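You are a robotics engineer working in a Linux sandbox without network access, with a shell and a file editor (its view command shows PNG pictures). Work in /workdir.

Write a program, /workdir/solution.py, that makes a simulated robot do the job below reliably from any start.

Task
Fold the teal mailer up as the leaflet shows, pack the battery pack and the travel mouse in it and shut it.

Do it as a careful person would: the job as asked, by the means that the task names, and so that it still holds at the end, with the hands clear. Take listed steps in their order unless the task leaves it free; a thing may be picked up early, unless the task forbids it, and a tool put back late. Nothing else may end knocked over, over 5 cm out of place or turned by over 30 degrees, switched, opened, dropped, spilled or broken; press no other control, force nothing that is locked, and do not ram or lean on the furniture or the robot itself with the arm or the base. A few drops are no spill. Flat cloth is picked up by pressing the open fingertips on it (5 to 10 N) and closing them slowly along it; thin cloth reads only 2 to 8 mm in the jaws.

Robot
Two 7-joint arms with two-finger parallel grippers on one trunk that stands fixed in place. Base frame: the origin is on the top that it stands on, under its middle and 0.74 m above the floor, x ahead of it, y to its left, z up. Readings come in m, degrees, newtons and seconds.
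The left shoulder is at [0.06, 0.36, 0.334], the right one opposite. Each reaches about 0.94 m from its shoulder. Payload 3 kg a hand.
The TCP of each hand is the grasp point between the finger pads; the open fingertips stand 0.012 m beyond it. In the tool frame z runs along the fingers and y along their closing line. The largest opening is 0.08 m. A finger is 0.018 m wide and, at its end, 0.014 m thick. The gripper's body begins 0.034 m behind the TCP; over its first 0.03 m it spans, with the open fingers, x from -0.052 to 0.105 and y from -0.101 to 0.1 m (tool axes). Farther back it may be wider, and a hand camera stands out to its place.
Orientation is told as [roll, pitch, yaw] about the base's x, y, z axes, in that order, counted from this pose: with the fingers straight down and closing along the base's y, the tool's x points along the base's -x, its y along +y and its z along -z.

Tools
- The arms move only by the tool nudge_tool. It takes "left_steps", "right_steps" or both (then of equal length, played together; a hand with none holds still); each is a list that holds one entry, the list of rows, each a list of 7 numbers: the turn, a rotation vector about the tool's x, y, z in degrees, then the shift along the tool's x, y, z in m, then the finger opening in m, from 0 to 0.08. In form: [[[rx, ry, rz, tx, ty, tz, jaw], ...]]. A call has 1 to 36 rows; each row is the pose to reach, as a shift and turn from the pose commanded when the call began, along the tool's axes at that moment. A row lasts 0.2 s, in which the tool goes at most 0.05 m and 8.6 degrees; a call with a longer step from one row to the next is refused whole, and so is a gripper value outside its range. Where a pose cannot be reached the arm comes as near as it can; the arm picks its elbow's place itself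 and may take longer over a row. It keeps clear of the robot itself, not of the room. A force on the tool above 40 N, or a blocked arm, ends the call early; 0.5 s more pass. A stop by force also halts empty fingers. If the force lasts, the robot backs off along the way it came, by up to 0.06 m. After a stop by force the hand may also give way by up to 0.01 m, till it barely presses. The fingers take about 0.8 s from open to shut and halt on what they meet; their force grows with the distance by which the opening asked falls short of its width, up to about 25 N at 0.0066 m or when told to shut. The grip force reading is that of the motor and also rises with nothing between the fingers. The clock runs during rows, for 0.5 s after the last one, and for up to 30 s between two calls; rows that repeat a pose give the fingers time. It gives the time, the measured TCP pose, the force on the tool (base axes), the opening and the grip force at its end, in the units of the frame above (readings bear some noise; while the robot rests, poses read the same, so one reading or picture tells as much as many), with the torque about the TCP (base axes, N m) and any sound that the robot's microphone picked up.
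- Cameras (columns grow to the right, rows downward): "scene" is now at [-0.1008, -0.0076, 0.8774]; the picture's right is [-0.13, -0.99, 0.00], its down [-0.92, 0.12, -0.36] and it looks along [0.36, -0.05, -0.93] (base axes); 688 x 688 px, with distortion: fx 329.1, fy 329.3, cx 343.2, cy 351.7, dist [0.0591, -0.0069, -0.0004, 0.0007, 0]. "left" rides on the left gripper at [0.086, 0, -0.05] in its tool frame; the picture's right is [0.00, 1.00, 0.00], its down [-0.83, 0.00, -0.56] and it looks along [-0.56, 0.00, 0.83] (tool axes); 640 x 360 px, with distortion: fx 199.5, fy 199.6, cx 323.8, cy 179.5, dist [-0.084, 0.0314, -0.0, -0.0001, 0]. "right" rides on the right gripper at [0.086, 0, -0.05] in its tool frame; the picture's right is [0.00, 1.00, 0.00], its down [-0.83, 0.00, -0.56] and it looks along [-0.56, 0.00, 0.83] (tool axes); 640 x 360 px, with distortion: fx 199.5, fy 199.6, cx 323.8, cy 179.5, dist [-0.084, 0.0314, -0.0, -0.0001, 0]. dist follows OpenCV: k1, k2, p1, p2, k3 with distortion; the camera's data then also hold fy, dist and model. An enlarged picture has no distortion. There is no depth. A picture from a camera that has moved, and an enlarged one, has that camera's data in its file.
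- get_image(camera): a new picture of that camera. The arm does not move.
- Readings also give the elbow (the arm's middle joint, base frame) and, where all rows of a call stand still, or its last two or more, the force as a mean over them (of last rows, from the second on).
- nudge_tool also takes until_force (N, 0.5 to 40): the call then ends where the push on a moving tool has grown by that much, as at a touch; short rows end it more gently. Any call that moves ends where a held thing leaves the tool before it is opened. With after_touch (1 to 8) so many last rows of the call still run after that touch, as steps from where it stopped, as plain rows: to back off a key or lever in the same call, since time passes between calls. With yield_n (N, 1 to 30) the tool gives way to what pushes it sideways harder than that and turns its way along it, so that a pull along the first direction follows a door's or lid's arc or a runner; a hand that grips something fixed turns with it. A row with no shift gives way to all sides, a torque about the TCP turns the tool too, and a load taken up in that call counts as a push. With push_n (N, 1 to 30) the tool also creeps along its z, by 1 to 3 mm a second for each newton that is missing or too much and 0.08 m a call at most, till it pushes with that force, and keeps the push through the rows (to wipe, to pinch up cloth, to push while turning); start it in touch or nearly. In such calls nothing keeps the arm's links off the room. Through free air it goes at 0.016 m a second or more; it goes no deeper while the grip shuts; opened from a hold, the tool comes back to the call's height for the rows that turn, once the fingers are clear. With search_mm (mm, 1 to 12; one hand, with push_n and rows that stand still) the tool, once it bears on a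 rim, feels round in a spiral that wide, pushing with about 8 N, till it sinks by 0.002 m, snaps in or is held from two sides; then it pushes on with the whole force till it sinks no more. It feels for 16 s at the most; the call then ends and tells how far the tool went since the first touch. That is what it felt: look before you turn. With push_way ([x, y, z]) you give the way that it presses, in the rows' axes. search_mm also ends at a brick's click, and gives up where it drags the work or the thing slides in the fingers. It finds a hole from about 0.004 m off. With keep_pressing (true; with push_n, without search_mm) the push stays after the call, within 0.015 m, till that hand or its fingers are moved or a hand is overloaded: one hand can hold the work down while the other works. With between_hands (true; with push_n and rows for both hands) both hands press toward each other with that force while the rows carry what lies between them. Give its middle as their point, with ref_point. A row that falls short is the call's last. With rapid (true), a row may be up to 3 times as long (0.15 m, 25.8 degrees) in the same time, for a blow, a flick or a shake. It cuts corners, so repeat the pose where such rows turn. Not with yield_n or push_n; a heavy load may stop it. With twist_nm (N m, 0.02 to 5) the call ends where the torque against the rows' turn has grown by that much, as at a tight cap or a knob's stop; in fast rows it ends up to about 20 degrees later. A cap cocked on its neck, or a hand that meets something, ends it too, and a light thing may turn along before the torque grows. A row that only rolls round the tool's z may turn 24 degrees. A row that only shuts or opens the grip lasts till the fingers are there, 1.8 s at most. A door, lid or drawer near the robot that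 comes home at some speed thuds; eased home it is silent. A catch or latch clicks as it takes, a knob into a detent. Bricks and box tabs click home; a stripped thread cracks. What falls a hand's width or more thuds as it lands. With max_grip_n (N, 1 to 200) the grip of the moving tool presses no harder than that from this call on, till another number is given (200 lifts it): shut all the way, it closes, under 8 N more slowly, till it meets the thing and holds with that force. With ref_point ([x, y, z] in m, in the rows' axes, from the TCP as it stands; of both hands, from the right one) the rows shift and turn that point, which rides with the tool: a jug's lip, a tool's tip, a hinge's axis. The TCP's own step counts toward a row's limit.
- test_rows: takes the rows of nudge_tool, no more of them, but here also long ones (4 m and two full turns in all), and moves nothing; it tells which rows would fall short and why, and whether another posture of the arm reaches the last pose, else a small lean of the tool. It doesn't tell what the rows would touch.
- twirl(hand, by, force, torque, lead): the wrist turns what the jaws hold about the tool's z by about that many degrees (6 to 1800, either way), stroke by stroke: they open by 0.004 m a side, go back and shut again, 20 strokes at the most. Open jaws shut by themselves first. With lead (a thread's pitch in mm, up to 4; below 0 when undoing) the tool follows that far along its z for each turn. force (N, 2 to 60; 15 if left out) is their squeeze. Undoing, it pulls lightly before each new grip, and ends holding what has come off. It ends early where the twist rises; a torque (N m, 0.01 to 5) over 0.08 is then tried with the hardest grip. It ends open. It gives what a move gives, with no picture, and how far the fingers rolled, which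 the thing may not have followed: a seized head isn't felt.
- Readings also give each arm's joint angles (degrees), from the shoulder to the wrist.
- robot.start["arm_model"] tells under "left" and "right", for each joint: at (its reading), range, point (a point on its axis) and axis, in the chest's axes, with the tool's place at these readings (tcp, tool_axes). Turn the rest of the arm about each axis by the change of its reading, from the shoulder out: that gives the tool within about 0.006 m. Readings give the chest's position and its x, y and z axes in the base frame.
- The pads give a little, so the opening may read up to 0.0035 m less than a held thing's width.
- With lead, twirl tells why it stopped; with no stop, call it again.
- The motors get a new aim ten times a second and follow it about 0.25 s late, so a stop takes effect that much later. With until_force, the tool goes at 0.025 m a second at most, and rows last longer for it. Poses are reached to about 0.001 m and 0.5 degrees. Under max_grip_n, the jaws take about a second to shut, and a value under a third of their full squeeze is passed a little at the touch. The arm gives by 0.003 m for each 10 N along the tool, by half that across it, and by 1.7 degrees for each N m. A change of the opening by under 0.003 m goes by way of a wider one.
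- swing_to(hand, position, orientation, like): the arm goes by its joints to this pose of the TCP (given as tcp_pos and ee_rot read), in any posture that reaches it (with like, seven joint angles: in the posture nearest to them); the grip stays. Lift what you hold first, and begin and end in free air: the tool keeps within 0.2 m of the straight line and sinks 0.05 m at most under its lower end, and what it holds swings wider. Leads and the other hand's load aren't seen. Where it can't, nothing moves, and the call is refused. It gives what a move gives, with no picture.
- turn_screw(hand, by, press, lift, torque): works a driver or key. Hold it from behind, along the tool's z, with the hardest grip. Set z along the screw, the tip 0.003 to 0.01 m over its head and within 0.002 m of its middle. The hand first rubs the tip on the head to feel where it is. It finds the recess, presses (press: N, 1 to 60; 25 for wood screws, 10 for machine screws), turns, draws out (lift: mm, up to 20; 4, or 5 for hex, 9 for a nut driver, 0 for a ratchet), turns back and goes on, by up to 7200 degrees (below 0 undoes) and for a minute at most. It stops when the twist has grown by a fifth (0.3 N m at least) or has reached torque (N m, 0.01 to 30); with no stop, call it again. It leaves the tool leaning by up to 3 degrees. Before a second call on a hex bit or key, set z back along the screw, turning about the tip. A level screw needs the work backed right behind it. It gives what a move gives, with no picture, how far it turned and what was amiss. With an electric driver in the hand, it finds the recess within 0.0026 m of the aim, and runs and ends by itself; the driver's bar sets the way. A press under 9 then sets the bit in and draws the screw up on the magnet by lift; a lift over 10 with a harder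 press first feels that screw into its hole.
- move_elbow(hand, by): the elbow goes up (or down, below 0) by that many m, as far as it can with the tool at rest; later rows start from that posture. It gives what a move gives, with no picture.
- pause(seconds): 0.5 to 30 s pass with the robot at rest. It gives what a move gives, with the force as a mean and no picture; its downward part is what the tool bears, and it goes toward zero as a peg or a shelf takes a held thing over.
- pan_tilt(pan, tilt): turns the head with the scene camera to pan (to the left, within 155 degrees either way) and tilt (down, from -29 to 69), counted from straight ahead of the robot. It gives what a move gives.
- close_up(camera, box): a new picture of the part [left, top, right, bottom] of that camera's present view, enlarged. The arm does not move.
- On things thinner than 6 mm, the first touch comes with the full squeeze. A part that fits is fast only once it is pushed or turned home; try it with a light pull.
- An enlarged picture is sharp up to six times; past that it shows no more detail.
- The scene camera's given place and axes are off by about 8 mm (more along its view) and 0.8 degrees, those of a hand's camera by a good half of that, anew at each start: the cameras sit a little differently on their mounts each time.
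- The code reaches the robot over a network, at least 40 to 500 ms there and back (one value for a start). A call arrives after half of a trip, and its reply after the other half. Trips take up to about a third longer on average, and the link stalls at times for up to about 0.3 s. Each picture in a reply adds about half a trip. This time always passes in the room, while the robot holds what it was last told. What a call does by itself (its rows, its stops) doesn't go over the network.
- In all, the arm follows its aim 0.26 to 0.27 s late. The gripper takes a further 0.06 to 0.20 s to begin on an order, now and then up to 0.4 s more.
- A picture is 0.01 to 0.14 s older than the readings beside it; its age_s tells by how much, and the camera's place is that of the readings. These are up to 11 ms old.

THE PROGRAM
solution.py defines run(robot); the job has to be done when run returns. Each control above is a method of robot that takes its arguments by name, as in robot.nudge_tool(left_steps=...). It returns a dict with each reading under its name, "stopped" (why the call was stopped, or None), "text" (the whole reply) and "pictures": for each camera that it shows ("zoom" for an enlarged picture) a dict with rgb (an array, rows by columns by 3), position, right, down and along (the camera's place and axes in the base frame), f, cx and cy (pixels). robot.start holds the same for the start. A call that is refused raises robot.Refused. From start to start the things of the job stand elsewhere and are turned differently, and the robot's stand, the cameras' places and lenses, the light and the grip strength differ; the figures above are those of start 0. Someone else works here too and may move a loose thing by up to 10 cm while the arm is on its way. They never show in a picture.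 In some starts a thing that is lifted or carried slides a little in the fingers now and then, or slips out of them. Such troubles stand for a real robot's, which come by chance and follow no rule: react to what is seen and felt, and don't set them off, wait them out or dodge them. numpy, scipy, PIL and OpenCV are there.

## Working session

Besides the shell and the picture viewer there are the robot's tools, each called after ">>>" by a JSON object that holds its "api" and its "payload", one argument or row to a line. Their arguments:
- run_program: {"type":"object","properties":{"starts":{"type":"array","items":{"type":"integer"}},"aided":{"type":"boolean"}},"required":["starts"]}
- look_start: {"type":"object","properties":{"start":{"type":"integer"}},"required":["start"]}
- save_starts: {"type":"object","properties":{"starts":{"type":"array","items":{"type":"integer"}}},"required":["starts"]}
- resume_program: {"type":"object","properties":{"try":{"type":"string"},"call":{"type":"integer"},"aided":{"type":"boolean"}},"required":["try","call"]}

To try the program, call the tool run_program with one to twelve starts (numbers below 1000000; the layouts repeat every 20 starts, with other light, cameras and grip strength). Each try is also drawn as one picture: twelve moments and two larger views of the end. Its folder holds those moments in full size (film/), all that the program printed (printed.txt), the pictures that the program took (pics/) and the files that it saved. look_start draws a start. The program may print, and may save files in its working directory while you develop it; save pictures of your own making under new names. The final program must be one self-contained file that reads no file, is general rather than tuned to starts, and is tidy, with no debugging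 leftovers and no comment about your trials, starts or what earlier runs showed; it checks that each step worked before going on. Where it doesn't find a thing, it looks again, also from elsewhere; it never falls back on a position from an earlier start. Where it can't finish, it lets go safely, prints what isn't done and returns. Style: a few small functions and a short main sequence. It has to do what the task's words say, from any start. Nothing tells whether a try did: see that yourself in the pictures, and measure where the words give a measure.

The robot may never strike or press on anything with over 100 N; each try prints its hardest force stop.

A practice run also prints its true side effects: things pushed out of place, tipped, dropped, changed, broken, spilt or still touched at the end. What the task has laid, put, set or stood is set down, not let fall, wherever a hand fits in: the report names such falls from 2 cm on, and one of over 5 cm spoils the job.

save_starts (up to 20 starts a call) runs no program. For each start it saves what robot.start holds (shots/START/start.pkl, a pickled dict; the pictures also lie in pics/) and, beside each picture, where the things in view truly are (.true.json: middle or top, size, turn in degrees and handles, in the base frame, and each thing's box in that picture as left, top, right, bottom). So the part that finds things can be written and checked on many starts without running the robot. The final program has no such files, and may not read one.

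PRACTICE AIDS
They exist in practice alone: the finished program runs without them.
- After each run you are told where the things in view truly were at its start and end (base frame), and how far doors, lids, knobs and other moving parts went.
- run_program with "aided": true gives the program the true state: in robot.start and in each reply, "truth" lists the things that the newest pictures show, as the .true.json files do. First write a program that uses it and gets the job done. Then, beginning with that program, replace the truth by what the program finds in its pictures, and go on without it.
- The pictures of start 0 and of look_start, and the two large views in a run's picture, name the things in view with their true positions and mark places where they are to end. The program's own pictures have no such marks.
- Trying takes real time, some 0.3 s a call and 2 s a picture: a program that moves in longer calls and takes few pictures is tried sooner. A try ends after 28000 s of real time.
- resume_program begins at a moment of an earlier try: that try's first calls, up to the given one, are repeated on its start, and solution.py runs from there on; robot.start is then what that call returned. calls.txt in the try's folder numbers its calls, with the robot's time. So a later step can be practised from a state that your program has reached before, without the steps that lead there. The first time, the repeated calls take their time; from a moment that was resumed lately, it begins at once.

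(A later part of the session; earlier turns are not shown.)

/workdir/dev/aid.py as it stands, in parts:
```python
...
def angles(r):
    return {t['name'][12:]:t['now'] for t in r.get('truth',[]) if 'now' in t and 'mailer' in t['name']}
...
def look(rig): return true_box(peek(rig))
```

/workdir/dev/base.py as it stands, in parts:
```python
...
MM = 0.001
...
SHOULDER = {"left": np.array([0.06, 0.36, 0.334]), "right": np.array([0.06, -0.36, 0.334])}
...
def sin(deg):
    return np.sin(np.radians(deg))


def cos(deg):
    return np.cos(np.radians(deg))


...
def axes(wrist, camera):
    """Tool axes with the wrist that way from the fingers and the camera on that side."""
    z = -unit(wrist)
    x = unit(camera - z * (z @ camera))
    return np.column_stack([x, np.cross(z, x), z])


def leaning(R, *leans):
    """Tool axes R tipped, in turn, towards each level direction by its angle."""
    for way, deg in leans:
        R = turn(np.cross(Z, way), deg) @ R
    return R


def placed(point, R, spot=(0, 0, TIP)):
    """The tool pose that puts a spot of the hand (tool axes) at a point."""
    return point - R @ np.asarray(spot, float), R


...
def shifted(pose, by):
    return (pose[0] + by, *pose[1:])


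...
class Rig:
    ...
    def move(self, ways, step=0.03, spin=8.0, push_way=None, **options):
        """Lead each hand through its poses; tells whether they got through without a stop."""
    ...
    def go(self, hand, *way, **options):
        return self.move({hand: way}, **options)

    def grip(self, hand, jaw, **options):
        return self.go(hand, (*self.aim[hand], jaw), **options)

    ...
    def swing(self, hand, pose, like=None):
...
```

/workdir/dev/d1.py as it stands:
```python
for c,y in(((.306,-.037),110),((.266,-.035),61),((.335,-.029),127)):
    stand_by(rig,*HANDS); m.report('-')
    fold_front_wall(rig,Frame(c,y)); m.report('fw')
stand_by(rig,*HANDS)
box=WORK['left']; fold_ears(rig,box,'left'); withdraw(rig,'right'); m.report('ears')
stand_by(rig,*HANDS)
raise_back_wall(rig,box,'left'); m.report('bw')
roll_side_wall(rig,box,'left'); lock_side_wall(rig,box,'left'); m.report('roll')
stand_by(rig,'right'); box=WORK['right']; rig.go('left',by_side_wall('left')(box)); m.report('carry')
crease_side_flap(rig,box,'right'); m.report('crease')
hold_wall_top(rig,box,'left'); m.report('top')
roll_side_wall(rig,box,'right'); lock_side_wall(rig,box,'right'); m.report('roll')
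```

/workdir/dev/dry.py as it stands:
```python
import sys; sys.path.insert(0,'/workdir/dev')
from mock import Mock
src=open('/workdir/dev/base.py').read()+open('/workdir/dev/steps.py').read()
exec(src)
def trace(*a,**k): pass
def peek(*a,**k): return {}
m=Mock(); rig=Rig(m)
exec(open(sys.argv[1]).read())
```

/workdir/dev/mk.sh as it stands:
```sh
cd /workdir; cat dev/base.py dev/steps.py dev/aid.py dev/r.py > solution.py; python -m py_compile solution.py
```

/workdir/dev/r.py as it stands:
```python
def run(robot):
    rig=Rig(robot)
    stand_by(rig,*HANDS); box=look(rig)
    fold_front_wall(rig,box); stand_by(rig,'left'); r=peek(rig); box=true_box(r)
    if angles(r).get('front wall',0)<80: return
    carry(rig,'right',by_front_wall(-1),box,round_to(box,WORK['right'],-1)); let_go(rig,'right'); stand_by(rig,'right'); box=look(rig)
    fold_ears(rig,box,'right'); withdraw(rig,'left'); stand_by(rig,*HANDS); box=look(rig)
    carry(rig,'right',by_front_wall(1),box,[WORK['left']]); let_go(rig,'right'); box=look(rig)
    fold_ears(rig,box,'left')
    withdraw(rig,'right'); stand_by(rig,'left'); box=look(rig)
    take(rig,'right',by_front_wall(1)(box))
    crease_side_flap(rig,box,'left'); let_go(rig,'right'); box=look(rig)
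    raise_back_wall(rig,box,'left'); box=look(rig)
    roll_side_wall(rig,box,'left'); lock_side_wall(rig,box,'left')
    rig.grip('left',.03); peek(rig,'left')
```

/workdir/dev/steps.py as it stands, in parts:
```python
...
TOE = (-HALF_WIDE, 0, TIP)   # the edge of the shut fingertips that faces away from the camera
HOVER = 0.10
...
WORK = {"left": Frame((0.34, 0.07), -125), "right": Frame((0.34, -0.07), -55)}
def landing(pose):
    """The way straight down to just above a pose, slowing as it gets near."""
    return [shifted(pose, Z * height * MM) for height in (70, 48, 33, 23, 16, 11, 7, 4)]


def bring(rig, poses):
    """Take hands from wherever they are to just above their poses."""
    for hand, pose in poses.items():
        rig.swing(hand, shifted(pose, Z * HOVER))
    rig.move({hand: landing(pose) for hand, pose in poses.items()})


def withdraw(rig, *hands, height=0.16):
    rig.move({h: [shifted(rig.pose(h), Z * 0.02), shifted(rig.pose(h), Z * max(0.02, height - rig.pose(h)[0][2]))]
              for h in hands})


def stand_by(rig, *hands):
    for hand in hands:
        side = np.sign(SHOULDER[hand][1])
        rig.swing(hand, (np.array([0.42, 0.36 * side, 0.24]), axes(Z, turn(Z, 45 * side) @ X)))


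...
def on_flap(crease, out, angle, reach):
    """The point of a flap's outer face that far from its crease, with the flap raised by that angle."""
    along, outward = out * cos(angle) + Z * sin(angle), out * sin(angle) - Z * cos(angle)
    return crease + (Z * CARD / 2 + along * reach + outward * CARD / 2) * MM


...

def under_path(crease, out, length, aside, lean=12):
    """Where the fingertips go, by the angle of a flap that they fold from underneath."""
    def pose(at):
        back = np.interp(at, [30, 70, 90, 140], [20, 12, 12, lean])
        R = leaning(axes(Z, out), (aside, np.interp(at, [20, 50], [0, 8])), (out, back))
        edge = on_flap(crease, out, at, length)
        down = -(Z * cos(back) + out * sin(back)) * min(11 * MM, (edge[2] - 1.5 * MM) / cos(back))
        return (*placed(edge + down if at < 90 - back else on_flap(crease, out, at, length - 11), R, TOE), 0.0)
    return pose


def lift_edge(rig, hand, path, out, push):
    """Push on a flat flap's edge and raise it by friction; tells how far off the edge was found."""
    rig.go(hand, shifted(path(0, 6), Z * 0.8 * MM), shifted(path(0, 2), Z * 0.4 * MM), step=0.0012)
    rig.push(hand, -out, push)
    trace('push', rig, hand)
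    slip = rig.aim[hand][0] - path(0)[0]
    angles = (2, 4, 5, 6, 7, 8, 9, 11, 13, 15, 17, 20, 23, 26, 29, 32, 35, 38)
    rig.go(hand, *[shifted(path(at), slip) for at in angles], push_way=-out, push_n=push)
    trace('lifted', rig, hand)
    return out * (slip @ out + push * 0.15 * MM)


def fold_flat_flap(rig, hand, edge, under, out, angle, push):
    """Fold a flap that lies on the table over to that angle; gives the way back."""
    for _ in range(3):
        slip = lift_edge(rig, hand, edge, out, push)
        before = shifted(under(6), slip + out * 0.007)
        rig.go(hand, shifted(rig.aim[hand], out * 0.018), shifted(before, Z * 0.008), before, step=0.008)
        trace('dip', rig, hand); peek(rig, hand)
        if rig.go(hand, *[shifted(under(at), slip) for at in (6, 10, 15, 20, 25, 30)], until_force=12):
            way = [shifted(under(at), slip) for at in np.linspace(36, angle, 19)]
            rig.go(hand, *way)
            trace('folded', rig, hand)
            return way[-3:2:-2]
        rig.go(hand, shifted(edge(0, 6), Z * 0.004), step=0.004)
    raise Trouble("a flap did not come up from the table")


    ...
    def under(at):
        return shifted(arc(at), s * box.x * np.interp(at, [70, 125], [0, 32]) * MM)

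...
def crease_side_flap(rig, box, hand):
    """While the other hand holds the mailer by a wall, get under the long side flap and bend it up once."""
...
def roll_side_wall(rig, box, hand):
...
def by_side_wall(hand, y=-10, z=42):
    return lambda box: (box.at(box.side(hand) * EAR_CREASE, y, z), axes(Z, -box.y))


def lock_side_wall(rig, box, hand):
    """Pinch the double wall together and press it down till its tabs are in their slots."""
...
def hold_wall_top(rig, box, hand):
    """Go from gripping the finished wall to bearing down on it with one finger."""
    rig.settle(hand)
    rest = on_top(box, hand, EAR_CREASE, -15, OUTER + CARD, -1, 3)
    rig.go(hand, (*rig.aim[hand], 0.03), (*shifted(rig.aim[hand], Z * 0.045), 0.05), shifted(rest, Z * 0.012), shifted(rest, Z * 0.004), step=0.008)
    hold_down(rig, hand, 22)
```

```bash
cd /workdir && cat >> dev/r.py <<'EOF'
    if angles(peek(rig)).get('left wall top',0)<83: return
    withdraw(rig,'right'); stand_by(rig,'right'); box=look(rig)
    rig.go('left',by_side_wall('left')(box)); rig.grip('left',0.0)
    rig.go('left',*[shifted(by_side_wall('left')(p),Z*.012) for p in (box,WORK['right'])],step=.015)
    rig.go('left',by_side_wall('left')(WORK['right']),step=.004); box=look(rig)
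    crease_side_flap(rig,box,'right'); box=look(rig)
    hold_wall_top(rig,box,'left'); box=look(rig)
    roll_side_wall(rig,box,'right'); lock_side_wall(rig,box,'right')
    rig.grip('right',.03); peek(rig,'right')
EOF
sh dev/mk.sh; python dev/dry.py dev/d1.py
```

```text
-          t   6 n2 | l err0 q4<160 q5 0..0 q6 46..46 q7 -135..-135 ey0.36 | r err0 q4<160 q5 -0..-0 q6 46..46 q7 -135..-135 ey0.36 gap1000
fw         t  64 n16 | l err0 q4<146 q5 0..54 q6 -7..36 q7 -162..-117 ey0.32 | r err0 q4<164 q5 -29..-6 q6 -18..10 q7 44..62 ey0.34 gap9
-          t  70 n18 | l err0 q4<160 q5 0..0 q6 46..46 q7 -135..-135 ey0.36 | r err0 q4<160 q5 -0..-0 q6 46..46 q7 -135..-135 ey0.36 gap1000
fw         t 128 n32 | l err0 q4<133 q5 0..25 q6 14..51 q7 -181..-156 ey0.24 | r err0 q4<157 q5 -30..-1 q6 -3..24 q7 102..118 ey0.31 gap9
-          t 134 n34 | l err0 q4<160 q5 0..0 q6 46..46 q7 -135..-135 ey0.36 | r err0 q4<160 q5 -0..-0 q6 46..46 q7 -135..-135 ey0.36 gap245
fw         t 192 n48 | l err0 q4<151 q5 -15..52 q6 -12..30 q7 -149..-103 ey0.36 | r err0 q4<161 q5 15..50 q6 -16..13 q7 -27..3 ey0.31 gap9
ears       t 250 n68 | l err0 q4<171 q5 -23..34 q6 2..49 q7 -149..-5 ey0.37 | r err0 q4<162 q5 -0..-0 q6 3..46 q7 -135..-91 ey0.36 gap7
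bw         t 305 n90 | l err0 q4<160 q5 0..49 q6 37..87 q7 -135..-77 ey0.36 | r err0 q4<169 q5 -64..-0 q6 -2..46 q7 -135..-34 ey0.36 gap12
roll       t 331 n100 | l err0 q4<159 q5 -1..35 q6 7..44 q7 -56..2 ey0.35 gap9
carry      t 336 n102 | l err0 q4<156 q5 2..16 q6 7..13 q7 8..82 ey0.26 | r err0 q4<160 q5 -0..-0 q6 46..46 q7 -135..-135 ey0.36 gap1000
crease     t 357 n110 | l err0 q4<151 q5 6..14 q6 12..18 q7 83..90 ey0.23 | r err0 q4<149 q5 33..49 q6 48..69 q7 21..34 ey0.39 gap72
top        t 364 n113 | l err0 q4<162 q5 -25..5 q6 5..19 q7 90..115 ey0.26 gap185
roll       t 390 n123 | r err0 q4<159 q5 -1..35 q6 7..44 q7 -56..2 ey0.35 gap8
```

>>> {"api": "run_program", "payload": {
  "starts": [0,7],
  "aided": true
}}

```text
start 0: the program crashed; ended at 71 s after 29 calls; force stops 1, the hardest at 40 N; side effects: mailer is still touched; picture: runs/052_start0/film.png
truly, at the start (base frame, m): teal mailer middle [0.306, -0.037, 0.002], turned 110.0 degrees; battery pack middle [0.272, 0.32, 0.008], turned -108.0 degrees; teal mailer inside top [0.302, -0.038, 0.003], turned 110.0 degrees; travel mouse middle [0.305, -0.38, 0.013], turned 96.0 degrees; teal mailer right front ear middle [0.346, 0.095, 0.002], turned to -0.0 degrees (shut 90.0, open 0.0); teal mailer front wall middle [0.384, -0.009, 0.002], turned to 0.0 degrees (shut 90.0, open 0.0); teal mailer left inner wall middle [0.369, -0.212, 0.002], turned to 0.0 degrees (shut 90.0, open 0.0); teal mailer right wall top middle [0.254, 0.107, 0.002], turned to 0.0 degrees (shut 90.0, open 0.0); teal mailer right inner wall middle [0.243, 0.138, 0.002], turned to 0.0 degrees (shut 90.0, open 0.0); teal mailer right outer wall middle [0.265, 0.076, 0.002], turned to -0.0 degrees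 (shut 90.0, open 0.0); teal mailer left wall top middle [0.358, -0.181, 0.002], turned to 0.0 degrees (shut 90.0, open 0.0); teal mailer left front ear middle [0.421, -0.114, 0.002], turned to -0.0 degrees (shut 90.0, open 0.0); teal mailer left outer wall middle [0.347, -0.15, 0.002], turned to -0.0 degrees (shut 90.0, open 0.0)
truly, at the end (base frame, m): teal mailer middle [0.29, -0.042, 0.002], turned 112.0 degrees; battery pack middle [0.272, 0.32, 0.008], turned -108.0 degrees; teal mailer inside top [0.286, -0.043, 0.003], turned 112.0 degrees; travel mouse middle [0.305, -0.38, 0.013], turned 96.0 degrees; teal mailer front wall middle [0.365, -0.012, 0.013], turned to 22.6 degrees (shut 90.0, open 0.0); teal mailer back wall middle [0.212, -0.073, 0.002], turned to 0.0 degrees (shut 90.0, open 0.0); teal mailer right outer wall middle [0.245, 0.07, 0.002], turned to 0.3 degrees (shut 90.0, open 0.0); teal mailer right back ear middle [0.172, 0.031, 0.002], turned to 0.0 degrees (shut 90.0, open 0.0); teal mailer right front ear middle [0.323, 0.091, 0.012], turned to 0.0 degrees (shut 90.0, open 0.0); teal mailer right wall top middle [0.233, 0.101, 0.002], turned to -0.0 degrees (shut 90.0, open 0.0); teal mailer left front ear middle [0.405, -0.116, 0.012], turned to -0.0 degrees (shut 90.0, open 0.0); teal mailer right inner wall middle [0.221, 0.131, 0.002], turned to -0.0 degrees (shut 90.0, open 0.0); teal mailer left outer wall middle [0.334, -0.154, 0.002], turned to 0.1 degrees (shut 90.0, open 0.0); teal mailer lid middle [0.136, -0.103, 0.002], turned to 0.0 degrees (shut 90.0, open 0.0); teal mailer right lid wing middle [0.098, -0.009, 0.002], turned to 0.0 degrees (shut 90.0, open 0.0); teal mailer left wall top middle [0.346, -0.184, 0.002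], turned to -0.0 degrees (shut 90.0, open 0.0)
truly, parts that move: teal mailer right front ear turns from 90 (shut) to 0 (open) degrees: -0 at the start, -0 to -0 on the way, 0 at the end; teal mailer front wall turns from 90 (shut) to 0 (open) degrees: 0 at the start, 0 to 48.5 on the way, 22.6 at the end; teal mailer left inner wall turns from 90 (shut) to 0 (open) degrees: 0 at the start, 0 to 0 on the way, 0 at the end; teal mailer right wall top turns from 90 (shut) to 0 (open) degrees: 0 at the start, 0 to 0 on the way, -0 at the end; teal mailer right inner wall turns from 90 (shut) to 0 (open) degrees: 0 at the start, 0 to 0 on the way, -0 at the end; teal mailer right outer wall turns from 90 (shut) to 0 (open) degrees: -0 at the start, -0 to 0.3 on the way, 0.3 at the end; teal mailer left wall top turns from 90 (shut) to 0 (open) degrees: 0 at the start, 0 to 0 on the way, -0 at the end; teal mailer left front ear turns from 90 (shut) to 0 (open) degrees: -0 at the start, -0 to -0 on the way, -0 at the end
  p01 s   @[0.306, -0.037, 0.002] 110.0 tilt0
push t=30 l p[0.4108, 0.0308, 0.0128] d[0. 0. 0.] F[10.1, 3.0, -0.3] g0.0 q[  41   28    1  138   -4   13 -113]
lifted t=34 l p[0.4029, 0.0312, 0.0454] d[0. 0. 0.] F[7.1, 2.4, 0.2] g0.0 q[  -6   31   41  145   -3    5 -125]
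dip t=37 l p[0.4171, 0.033, 0.0145] d[-3.5 -1.1  4.5] F[-5.3, 2.0, 15.5] g0.0 q[   2   37   33  130   -7   32 -122]
  p02 l FW=11  @[0.306, -0.037, 0.002] 110.0 tilt0
push t=45 l p[0.4097, 0.0296, 0.0138] d[0. 0. 0.] F[9.8, 4.0, 1.8] g0.0 q[ 25  29  14 137 -25  16 -99]
lifted t=49 l p[0.3921, 0.0274, 0.046] d[0. 0. 0.] F[2.5, 0.6, -3.6] g0.0 q[ -11   34   43  145  -27    6 -106]
STOP 51.8 stopped in row 8 (left hand): the force on the tool passed its limit at 40 N (the readings are from after the stop); the commanded pose is now the mea
dip t=52 l p[0.4176, 0.0322, 0.0147] d[0. 0. 0.] F[-0.3, 0.8, 1.2] g0.0 q[ -10   43   43  129  -24   34 -110]
  p03 l FW=21  @[0.306, -0.037, 0.002] 110.0 tilt0
push t=60 l p[0.3991, 0.0274, 0.0132] d[0. 0. 0.] F[3.3, 2.1, 1.0] g0.0 q[ 12  32  25 136 -43  19 -84]
lifted t=64 l p[0.3699, 0.0201, 0.0477] d[0. 0. 0.] F[3.1, 1.5, -1.3] g0.0 q[-14  36  45 145 -47   7 -89]
dip t=67 l p[0.4091, 0.031, 0.0146] d[-0.   1.   4.6] F[-3.0, 5.1, 13.8] g0.0 q[ -17   48   50  129  -36   37 -101]
  p04 l FW=23  @[0.29, -0.042, 0.002] 112.0 tilt0
Traceback (most recent call last):
  File "solution.py", line 563, in run
    fold_front_wall(rig,box); stand_by(rig,'left'); r=peek(rig); box=true_box(r)
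    ~~~~~~~~~~~~~~~^^^^^^^^^
  File "solution.py", line 290, in fold_front_wall
    back = fold_flat_flap(rig, worker, edge, under, -box.y, 149, 10)
  File "solution.py", line 275, in fold_flat_flap
    raise Trouble("a flap did not come up from the table")
<run_path>.Trouble: a flap did not come up from the table

start 7: the program crashed; ended at 16 s after 5 calls; force stops 0; side effects: none; picture: runs/052_start7/film.png
truly, at the start (base frame, m): teal mailer middle [0.274, 0.008, 0.002], turned 102.0 degrees; battery pack middle [0.344, 0.294, 0.008], turned 47.0 degrees; teal mailer inside top [0.27, 0.007, 0.003], turned 102.0 degrees; travel mouse middle [0.305, -0.38, 0.013], turned 96.0 degrees; teal mailer right front ear middle [0.33, 0.134, 0.002], turned to -0.0 degrees (shut 90.0, open 0.0); teal mailer front wall middle [0.355, 0.026, 0.002], turned to 0.0 degrees (shut 90.0, open 0.0); teal mailer left inner wall middle [0.314, -0.174, 0.002], turned to 0.0 degrees (shut 90.0, open 0.0); teal mailer left front ear middle [0.378, -0.083, 0.002], turned to -0.0 degrees (shut 90.0, open 0.0); teal mailer left wall top middle [0.307, -0.142, 0.002], turned to 0.0 degrees (shut 90.0, open 0.0); teal mailer left outer wall middle [0.3, -0.11, 0.002], turned to -0.0 degrees (shut 90.0, open 0.0); teal mailer right outer wall middle [0.248, 0.125, 0.002], turned to -0.0 degrees (shut 90.0, open 0.0); teal mailer right wall top middle [0.241, 0.157, 0.002], turned to 0.0 degrees (shut 90.0, open 0.0); teal mailer right inner wall middle [0.234, 0.189, 0.002], turned to 0.0 degrees (shut 90.0, open 0.0); teal mailer left back ear middle [0.217, -0.118, 0.002], turned to 0.0 degrees (shut 90.0, open 0.0)
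truly, at the end (base frame, m): teal mailer middle [0.274, 0.008, 0.002], turned 102.0 degrees; battery pack middle [0.344, 0.294, 0.008], turned 47.0 degrees; teal mailer inside top [0.27, 0.007, 0.003], turned 102.0 degrees; travel mouse middle [0.305, -0.38, 0.013], turned 96.0 degrees; teal mailer back wall middle [0.192, -0.01, 0.002], turned to -0.0 degrees (shut 90.0, open 0.0); teal mailer right outer wall middle [0.248, 0.125, 0.002], turned to -0.0 degrees (shut 90.0, open 0.0); teal mailer right back ear middle [0.17, 0.099, 0.002], turned to 0.0 degrees (shut 90.0, open 0.0); teal mailer front wall middle [0.355, 0.026, 0.002], turned to 0.0 degrees (shut 90.0, open 0.0); teal mailer right wall top middle [0.241, 0.157, 0.002], turned to 0.0 degrees (shut 90.0, open 0.0); teal mailer right front ear middle [0.33, 0.134, 0.002], turned to -0.0 degrees (shut 90.0, open 0.0); teal mailer lid middle [0.112, -0.028, 0.002], turned to -0.0 degrees (shut 90.0, open 0.0); teal mailer right lid wing middle [0.09, 0.071, 0.002], turned to 0.0 degrees (shut 90.0, open 0.0); teal mailer left back ear middle [0.217, -0.118, 0.002], turned to 0.0 degrees (shut 90.0, open 0.0); teal mailer right inner wall middle [0.234, 0.189, 0.002], turned to 0.0 degrees (shut 90.0, open 0.0); teal mailer left outer wall middle [0.3, -0.11, 0.002], turned to -0.0 degrees (shut 90.0, open 0.0); teal mailer left front ear middle [0.378, -0.083, 0.002], turned to -0.0 degrees (shut 90.0, open 0.0)
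truly, parts that move: teal mailer right front ear turns from 90 (shut) to 0 (open) degrees: -0 at the start, -0 to -0 on the way, -0 at the end; teal mailer front wall turns from 90 (shut) to 0 (open) degrees: 0 at the start, 0 to 0 on the way, 0 at the end; teal mailer left inner wall turns from 90 (shut) to 0 (open) degrees: 0 at the start, 0 to 0 on the way, 0 at the end; teal mailer left front ear turns from 90 (shut) to 0 (open) degrees: -0 at the start, -0 to -0 on the way, -0 at the end; teal mailer left wall top turns from 90 (shut) to 0 (open) degrees: 0 at the start, 0 to 0 on the way, 0 at the end; teal mailer left outer wall turns from 90 (shut) to 0 (open) degrees: -0 at the start, -0 to -0 on the way, -0 at the end; teal mailer right outer wall turns from 90 (shut) to 0 (open) degrees: -0 at the start, -0 to -0 on the way, -0 at the end; teal mailer right wall top turns from 90 (shut) to 0 (open) degrees: 0 at the start, 0 to 0 on the way, 0 at the end
  p01 s   @[0.274, 0.008, 0.002] 102.0 tilt0
Traceback (most recent call last):
  File "solution.py", line 563, in run
    fold_front_wall(rig,box); stand_by(rig,'left'); r=peek(rig); box=true_box(r)
    ~~~~~~~~~~~~~~~^^^^^^^^^
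  File "solution.py", line 288, in fold_front_wall
    bring(rig, {holder: (*rest, 0.0), worker: edge(0, 6)})
    ~~~~~^^^^^^^^^^^^^^^^^^^^^^^^^^^^^^^^^^^^^^^^^^^^^^^^^
  File "solution.py", line 205, in bring
    rig.swing(hand, shifted(pose, Z * HOVER))
    ~~~~~~~~~^^^^^^^^^^^^^^^^^^^^^^^^^^^^^^^^
  File "solution.py", line 533, in _swing
    _sw(self,hand,*a,**k)
    ~~~^^^^^^^^^^^^^^^^^^
  File "solution.py", line 177, in swing
    self.now = self.robot.swing_to(hand=hand, position=p.tolist(), orientation=rpy.tolist(),
               ~~~~~~~~~~~~~~~~~~~^^^^^^^^^^^^^^^^^^^^^^^^^^^^^^^^^^^^^^^^^^^^^^^^^^^^^^^^^^
Refused: it found no way there; nothing moved
```

```bash
cd /workdir && python - <<'EOF'
s=open('dev/steps.py').read()
a=s.index('def under_path('); b=s.index('def lift_edge(')
s=s[:a]+'''def under_path(crease, out, length, aside, lean=12):
    """Where the fingertips go, by the angle of a flap that they fold from underneath."""
    def pose(at):
        back = np.interp(at, [90, 140], [12, lean])
        R = leaning(axes(Z, out), (aside, np.interp(at, [20, 50], [0, 8])), (out, back))
        edge = on_flap(crease, out, at, length)
        overlap = min(np.interp(at, [25, 50], [7, 11]), edge[2] / MM - 4.6) * MM
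        toe = edge - (Z * cos(back) + out * sin(back)) * overlap
        return (*placed(toe if at < 90 - back else on_flap(crease, out, at, length - 11), R, TOE), 0.0)
    return pose


'''+s[b:]
s=s.replace("23, 26, 29, 32, 35, 38)","23, 26, 29, 32, 35, 38, 41, 44)")
s=s.replace("before = shifted(under(6), slip + out * 0.007)","before = shifted(under(10), slip + out * 0.006)")
s=s.replace("rig.go(hand, shifted(rig.aim[hand], out * 0.018), shifted(before, Z * 0.008), before, step=0.008)","rig.go(hand, shifted(rig.aim[hand], out * 0.022), shifted(before, Z * 0.008), shifted(before, Z * 0.003), before, step=0.008)")
s=s.replace("for at in (6, 10, 15, 20, 25, 30)], until_force=12)","for at in (10, 15, 20, 25, 30)], until_force=14)")
s=s.replace('''    for hand, pose in poses.items():
        rig.swing(hand, shifted(pose, Z * HOVER))
    rig.move({hand: landing(pose) for hand, pose in poses.items()})''','''    for hand, pose in poses.items():
        rig.swing(hand, shifted(pose, Z * HOVER + Y * np.sign(SHOULDER[hand][1]) * 0.04 * (len(poses) - 1)))
    rig.move({hand: [shifted(pose, Z * HOVER), *landing(pose)] for hand, pose in poses.items()})''')
open('dev/steps.py','w').write(s)
EOF
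sh dev/mk.sh; python dev/dry.py dev/d1.py | head -3
```

```text
-          t   6 n2 | l err0 q4<160 q5 0..0 q6 46..46 q7 -135..-135 ey0.36 | r err0 q4<160 q5 -0..-0 q6 46..46 q7 -135..-135 ey0.36 gap1000
fw         t  65 n16 | l err0 q4<146 q5 -1..53 q6 -7..34 q7 -161..-117 ey0.32 | r err0 q4<170 q5 -75..-6 q6 -21..9 q7 41..106 ey0.33 gap9
-          t  71 n18 | l err0 q4<160 q5 0..0 q6 46..46 q7 -135..-135 ey0.36 | r err0 q4<160 q5 -0..-0 q6 46..46 q7 -135..-135 ey0.36 gap1000
```

>>> {"api": "run_program", "payload": {
  "starts": [0,7],
  "aided": true
}}

```text
start 0: the program ran to its end; ended at 471 s after 197 calls; force stops 6, the hardest at 52 N; side effects: mailer right inner is still touched; picture: runs/053_start0/film.png
truly, at the start (base frame, m): teal mailer middle [0.306, -0.037, 0.002], turned 110.0 degrees; battery pack middle [0.272, 0.32, 0.008], turned -108.0 degrees; teal mailer inside top [0.302, -0.038, 0.003], turned 110.0 degrees; travel mouse middle [0.305, -0.38, 0.013], turned 96.0 degrees; teal mailer right front ear middle [0.346, 0.095, 0.002], turned to -0.0 degrees (shut 90.0, open 0.0); teal mailer front wall middle [0.384, -0.009, 0.002], turned to 0.0 degrees (shut 90.0, open 0.0); teal mailer left inner wall middle [0.369, -0.212, 0.002], turned to 0.0 degrees (shut 90.0, open 0.0); teal mailer right wall top middle [0.254, 0.107, 0.002], turned to 0.0 degrees (shut 90.0, open 0.0); teal mailer right inner wall middle [0.243, 0.138, 0.002], turned to 0.0 degrees (shut 90.0, open 0.0); teal mailer right outer wall middle [0.265, 0.076, 0.002], turned to -0.0 degrees (shut 90.0, open 0.0); teal mailer left wall top middle [0.358, -0.181, 0.002], turned to 0.0 degrees (shut 90.0, open 0.0); teal mailer left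 front ear middle [0.421, -0.114, 0.002], turned to -0.0 degrees (shut 90.0, open 0.0); teal mailer left outer wall middle [0.347, -0.15, 0.002], turned to -0.0 degrees (shut 90.0, open 0.0)
truly, at the end (base frame, m): teal mailer middle [0.33, -0.052, 0.002], turned -54.0 degrees; battery pack middle [0.272, 0.32, 0.008], turned -108.0 degrees; teal mailer inside top [0.333, -0.049, 0.004], turned -54.0 degrees; travel mouse middle [0.305, -0.38, 0.013], turned 96.0 degrees; teal mailer right wall top middle [0.386, -0.129, 0.064], turned to 23.3 degrees (shut 90.0, open 0.0); teal mailer left wall top middle [0.279, 0.019, 0.063], turned to 84.6 degrees (shut 90.0, open 0.0); teal mailer right inner wall middle [0.368, -0.105, 0.067], turned to 71.6 degrees (shut 90.0, open 0.0); teal mailer left outer wall middle [0.277, 0.022, 0.033], turned to 89.5 degrees (shut 90.0, open 0.0); teal mailer left inner wall middle [0.281, 0.016, 0.034], turned to 94.6 degrees (shut 90.0, open 0.0); teal mailer right outer wall middle [0.385, -0.128, 0.031], turned to 84.8 degrees (shut 90.0, open 0.0); teal mailer left front ear middle [0.253, 0.0, 0.033], turned to 89.4 degrees (shut 90.0, open 0.0); teal mailer right front ear middle [0.355, -0.142, 0.031], turned to 88.8 degrees (shut 90.0, open 0.0); teal mailer right back ear middle [0.425, -0.093, 0.038], turned to 86.0 degrees (shut 90.0, open 0.0); teal mailer left back ear middle [0.326, 0.082, 0.023], turned to -11.1 degrees (shut 90.0, open 0.0); teal mailer front wall middle [0.285, -0.085, 0.032], turned to 86.0 degrees (shut 90.0, open 0.0); teal mailer right lid wing middle [0.492, -0.06, 0.087], turned to 0.9 degrees (shut 90.0, open 0.0)
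truly, parts that move: teal mailer right front ear turns from 90 (shut) to 0 (open) degrees: -0 at the start, -26.8 to 161.5 on the way, 88.8 at the end; teal mailer front wall turns from 90 (shut) to 0 (open) degrees: 0 at the start, 0 to 146 on the way, 86 at the end; teal mailer left inner wall turns from 90 (shut) to 0 (open) degrees: 0 at the start, 0 to 109.9 on the way, 94.6 at the end; teal mailer right wall top turns from 90 (shut) to 0 (open) degrees: 0 at the start, -0.5 to 28.3 on the way, 23.3 at the end; teal mailer right inner wall turns from 90 (shut) to 0 (open) degrees: 0 at the start, 0 to 91.1 on the way, 71.6 at the end; teal mailer right outer wall turns from 90 (shut) to 0 (open) degrees: -0 at the start, -0.4 to 91.2 on the way, 84.8 at the end; teal mailer left wall top turns from 90 (shut) to 0 (open) degrees: 0 at the start, -0.2 to 98.5 on the way, 84.6 at the end; teal mailer left front ear turns from 90 (shut) to 0 (open) degrees: -0 at the start, -26.8 to 163 on the way, 89.4 at the end
.5 stopped in row 5 (right hand): the force on the tool passed its limit at 47 N (the readings are from after the stop); the commanded pose is now the me
STOP 451.7 stopped in row 2 (right hand): the force on the tool passed its limit at 42 N (the readings are from after the stop); the commanded pose is now the me
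145 t=452 r p[0.3718, -0.1299, 0.0723] d[0. 0. 0.] F[2.5, -3.1, 11.6] g0.0535 q[  6  10  27 158 -10  13   7]
  p43 r BW=49 FW=87 LBE=-6 LFE=90 LIW=95 LOW=90 LWT=85 RBE=92 RFE=109 RIW=89 ROW=91 RWT=10  @[0.337, -0.066, 0.002] -55.0 tilt0
STOP 454.2 stopped in row 5 (right hand): the force on the tool passed its limit at 44 N (the readings are from after the stop); the commanded pose is now the me
STOP 455.4 stopped in row 2 (right hand): the force on the tool passed its limit at 40 N (the readings are from after the stop); the commanded pose is now the me
jaw t=455 r p[0.3737, -0.129, 0.0743] d[0. 0. 0.] F[0.4, 0.2, 5.7] g0.04 q[  4  10  29 158  -9  13   5]
  p44 r BW=50 FW=86 LBE=-6 LFE=89 LIW=95 LOW=90 LWT=85 RBE=92 RFE=90 RIW=84 ROW=90 RWT=16  @[0.334, -0.06, 0.002] -55.0 tilt0
STOP 458.2 stopped in row 6 (right hand): the force on the tool passed its limit at 46 N (the readings are from after the stop); the commanded pose is now the me
STOP 459.4 stopped in row 2 (right hand): the force on the tool passed its limit at 52 N (the readings are from after the stop); the commanded pose is now the me
jaw t=459 r p[0.377, -0.1313, 0.0782] d[0. 0. 0.] F[0.1, -0.9, 6.6] g0.015 q[  4   9  28 158  -9  13   6]
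  p45 r BW=51 FW=86 LBE=-13 LFE=89 LIW=95 LOW=90 LWT=85 RBE=90 RFE=89 RIW=82 ROW=88 RWT=19  @[0.331, -0.055, 0.003] -54.0 tilt1
sq t=462 r p[0.3781, -0.1307, 0.0799] d[1.1 0.6 1.7] F[1.8, 0.1, 12.6] g0.0002 q[  4   9  28 158  -9  14   6]
  p46 r BW=51 FW=86 LBE=-12 LFE=89 LIW=95 LOW=90 LWT=85 RBE=88 RFE=89 RIW=70 ROW=85 RWT=28  @[0.33, -0.053, 0.003] -54.0 tilt1
press t=465 r p[0.3781, -0.1316, 0.0797] d[0. 0. 0.] F[1.4, -0.3, 13.9] g0.0109 q[  4   9  28 158 -10  13   6]
  p47 r BW=51 FW=86 LBE=-12 LFE=89 LIW=95 LOW=90 LWT=85 RBE=85 RFE=88 RIW=71 ROW=80 RWT=28  @[0.33, -0.053, 0.003] -54.0 tilt1
press t=468 r p[0.3783, -0.1316, 0.0795] d[0. 0. 0.] F[-2.7, -4.0, 25.2] g0.0109 q[  4   9  28 158 -10  14   6]
  p48 r BW=51 FW=86 LBE=-12 LFE=89 LIW=95 LOW=90 LWT=85 RBE=85 RFE=88 RIW=71 ROW=80 RWT=28  @[0.33, -0.053, 0.003] -54.0 tilt1
  p49 r FW=86 LBE=-11 LFE=89 LIW=95 LOW=90 LWT=85 RBE=86 RFE=89 RIW=72 ROW=85 RWT=23  @[0.33, -0.052, 0.002] -54.0 tilt1

start 7: the program crashed; ended at 372 s after 157 calls; force stops 3, the hardest at 49 N; side effects: mailer right back ear is still touched; mailer left side is still touched; mailer left inner is still touched; mailer lid is still touched; mailer left roll is still touched; picture: runs/053_start7/film.png
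truly, at the start (base frame, m): teal mailer middle [0.274, 0.008, 0.002], turned 102.0 degrees; battery pack middle [0.344, 0.294, 0.008], turned 47.0 degrees; teal mailer inside top [0.27, 0.007, 0.003], turned 102.0 degrees; travel mouse middle [0.305, -0.38, 0.013], turned 96.0 degrees; teal mailer right front ear middle [0.33, 0.134, 0.002], turned to -0.0 degrees (shut 90.0, open 0.0); teal mailer front wall middle [0.355, 0.026, 0.002], turned to 0.0 degrees (shut 90.0, open 0.0); teal mailer left inner wall middle [0.314, -0.174, 0.002], turned to 0.0 degrees (shut 90.0, open 0.0); teal mailer left front ear middle [0.378, -0.083, 0.002], turned to -0.0 degrees (shut 90.0, open 0.0); teal mailer left wall top middle [0.307, -0.142, 0.002], turned to 0.0 degrees (shut 90.0, open 0.0); teal mailer left outer wall middle [0.3, -0.11, 0.002], turned to -0.0 degrees (shut 90.0, open 0.0); teal mailer right outer wall middle [0.248, 0.125, 0.002], turned to -0.0 degrees (shut 90.0, open 0.0); teal mailer right wall top middle [0.241, 0.157, 0.002], turned to 0.0 degrees (shut 90.0, open 0.0); teal mailer right inner wall middle [0.234, 0.189, 0.002], turned to 0.0 degrees (shut 90.0, open 0.0); teal mailer left back ear middle [0.217, -0.118, 0.002], turned to 0.0 degrees (shut 90.0, open 0.0)
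truly, at the end (base frame, m): teal mailer middle [0.332, -0.003, 0.046], turned -112.0 degrees; battery pack middle [0.357, 0.307, 0.008], turned 70.0 degrees; teal mailer inside top [0.335, -0.003, 0.048], turned -112.0 degrees; travel mouse middle [0.305, -0.38, 0.013], turned 96.0 degrees; teal mailer left front ear middle [0.33, 0.094, 0.033], turned to 90.0 degrees (shut 90.0, open 0.0); teal mailer left inner wall middle [0.359, 0.083, 0.042], turned to 108.3 degrees (shut 90.0, open 0.0); teal mailer left outer wall middle [0.361, 0.087, 0.038], turned to 90.4 degrees (shut 90.0, open 0.0); teal mailer left wall top middle [0.359, 0.097, 0.067], turned to 71.8 degrees (shut 90.0, open 0.0); teal mailer right back ear middle [0.338, -0.067, 0.11], turned to 114.1 degrees (shut 90.0, open 0.0); teal mailer right outer wall middle [0.291, -0.106, 0.092], turned to -0.0 degrees (shut 90.0, open 0.0); teal mailer right wall top middle [0.28, -0.134, 0.105], turned to -0.4 degrees (shut 90.0, open 0.0); teal mailer right front ear middle [0.27, -0.058, 0.102], turned to 84.8 degrees (shut 90.0, open 0.0); teal mailer right lid wing middle [0.366, -0.066, 0.197], turned to 1.0 degrees (shut 90.0, open 0.0); teal mailer right inner wall middle [0.269, -0.162, 0.117], turned to 0.3 degrees (shut 90.0, open 0.0); teal mailer front wall middle [0.278, 0.026, 0.063], turned to 86.6 degrees (shut 90.0, open 0.0); teal mailer back wall middle [0.385, -0.007, 0.082], turned to 82.3 degrees (shut 90.0, open 0.0)
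truly, parts that move: teal mailer right front ear turns from 90 (shut) to 0 (open) degrees: -0 at the start, -24.7 to 161.7 on the way, 84.8 at the end; teal mailer front wall turns from 90 (shut) to 0 (open) degrees: 0 at the start, 0 to 145.2 on the way, 86.6 at the end; teal mailer left inner wall turns from 90 (shut) to 0 (open) degrees: 0 at the start, 0 to 112.9 on the way, 108.3 at the end; teal mailer left front ear turns from 90 (shut) to 0 (open) degrees: -0 at the start, -24.7 to 163.3 on the way, 90 at the end; teal mailer left wall top turns from 90 (shut) to 0 (open) degrees: 0 at the start, -0.3 to 98.9 on the way, 71.8 at the end; teal mailer left outer wall turns from 90 (shut) to 0 (open) degrees: -0 at the start, -0 to 90.4 on the way, 90.4 at the end; teal mailer right outer wall turns from 90 (shut) to 0 (open) degrees: -0 at the start, -0 to 2.3 on the way, -0 at the end; teal mailer right wall top turns from 90 (shut) to 0 (open) degrees: 0 at the start, -0.4 to 0 on the way, -0.4 at the end
.3807, 0.1458, 0.039] d[0. 0. 0.] F[-5.1, -6.9, 9.9] g0.0192 q[ 12  17  16 156 -24   9  15]
  p29 l FW=87 LBE=89 LFE=89 LIW=74 LOW=89 LWT=90 RBE=90 RFE=85  @[0.341, 0.072, 0.002] -126.0 tilt0
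press t=356 l p[0.3809, 0.146, 0.039] d[0. 0. 0.] F[-7.3, -5.6, 22.2] g0.0192 q[ 12  17  16 156 -24   9  15]
  p30 l FW=87 LBE=89 LFE=89 LIW=76 LOW=89 LWT=88 RBE=90 RFE=85  @[0.341, 0.072, 0.002] -126.0 tilt0
  p31 l FW=87 LBE=89 LFE=89 LIW=76 LOW=89 LWT=84 RBE=90 RFE=85 ROW=2  @[0.341, 0.072, 0.004] -126.0 tilt2
  p32 s FW=87 LFE=89 LIW=76 LOW=89 LWT=84 RBE=90 RFE=85 ROW=2  @[0.341, 0.072, 0.004] -126.0 tilt2
SWINGSTOP 363.2 right stopped (right hand): the force on the tool passed its limit at 40 N (the readings are from after the stop); the command
  p33 s FW=87 LBE=89 LFE=89 LIW=106 LOW=90 LWT=67 RBE=92 RFE=85  @[0.345, 0.042, 0.051] -126.0 tilt20
STOP 368.2 stopped in row 5 (right hand): the force on the tool passed its limit at 49 N (the readings are from after the stop); the commanded pose is now the me
STOP 371.4 stopped in row 13 (left hand): the force on the tool passed its limit at 42 N (the readings are from after the stop); the commanded pose is now the me
  p34 s BW=82 FW=87 LFE=90 LIW=108 LOW=90 LWT=72 RBE=114 RFE=85  @[0.332, -0.003, 0.046] -112.0 tilt25
Traceback (most recent call last):
  File "solution.py", line 581, in run
    crease_side_flap(rig,box,'right'); box=look(rig)
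    ~~~~~~~~~~~~~~~~^^^^^^^^^^^^^^^^^
  File "solution.py", line 400, in crease_side_flap
    rig.swing(hand, shifted(before, Z * HOVER))
    ~~~~~~~~~^^^^^^^^^^^^^^^^^^^^^^^^^^^^^^^^^^
  File "solution.py", line 534, in _swing
    _sw(self,hand,*a,**k)
    ~~~^^^^^^^^^^^^^^^^^^
  File "solution.py", line 177, in swing
    self.now = self.robot.swing_to(hand=hand, position=p.tolist(), orientation=rpy.tolist(),
               ~~~~~~~~~~~~~~~~~~~^^^^^^^^^^^^^^^^^^^^^^^^^^^^^^^^^^^^^^^^^^^^^^^^^^^^^^^^^^
Refused: it found no way there; nothing moved
```

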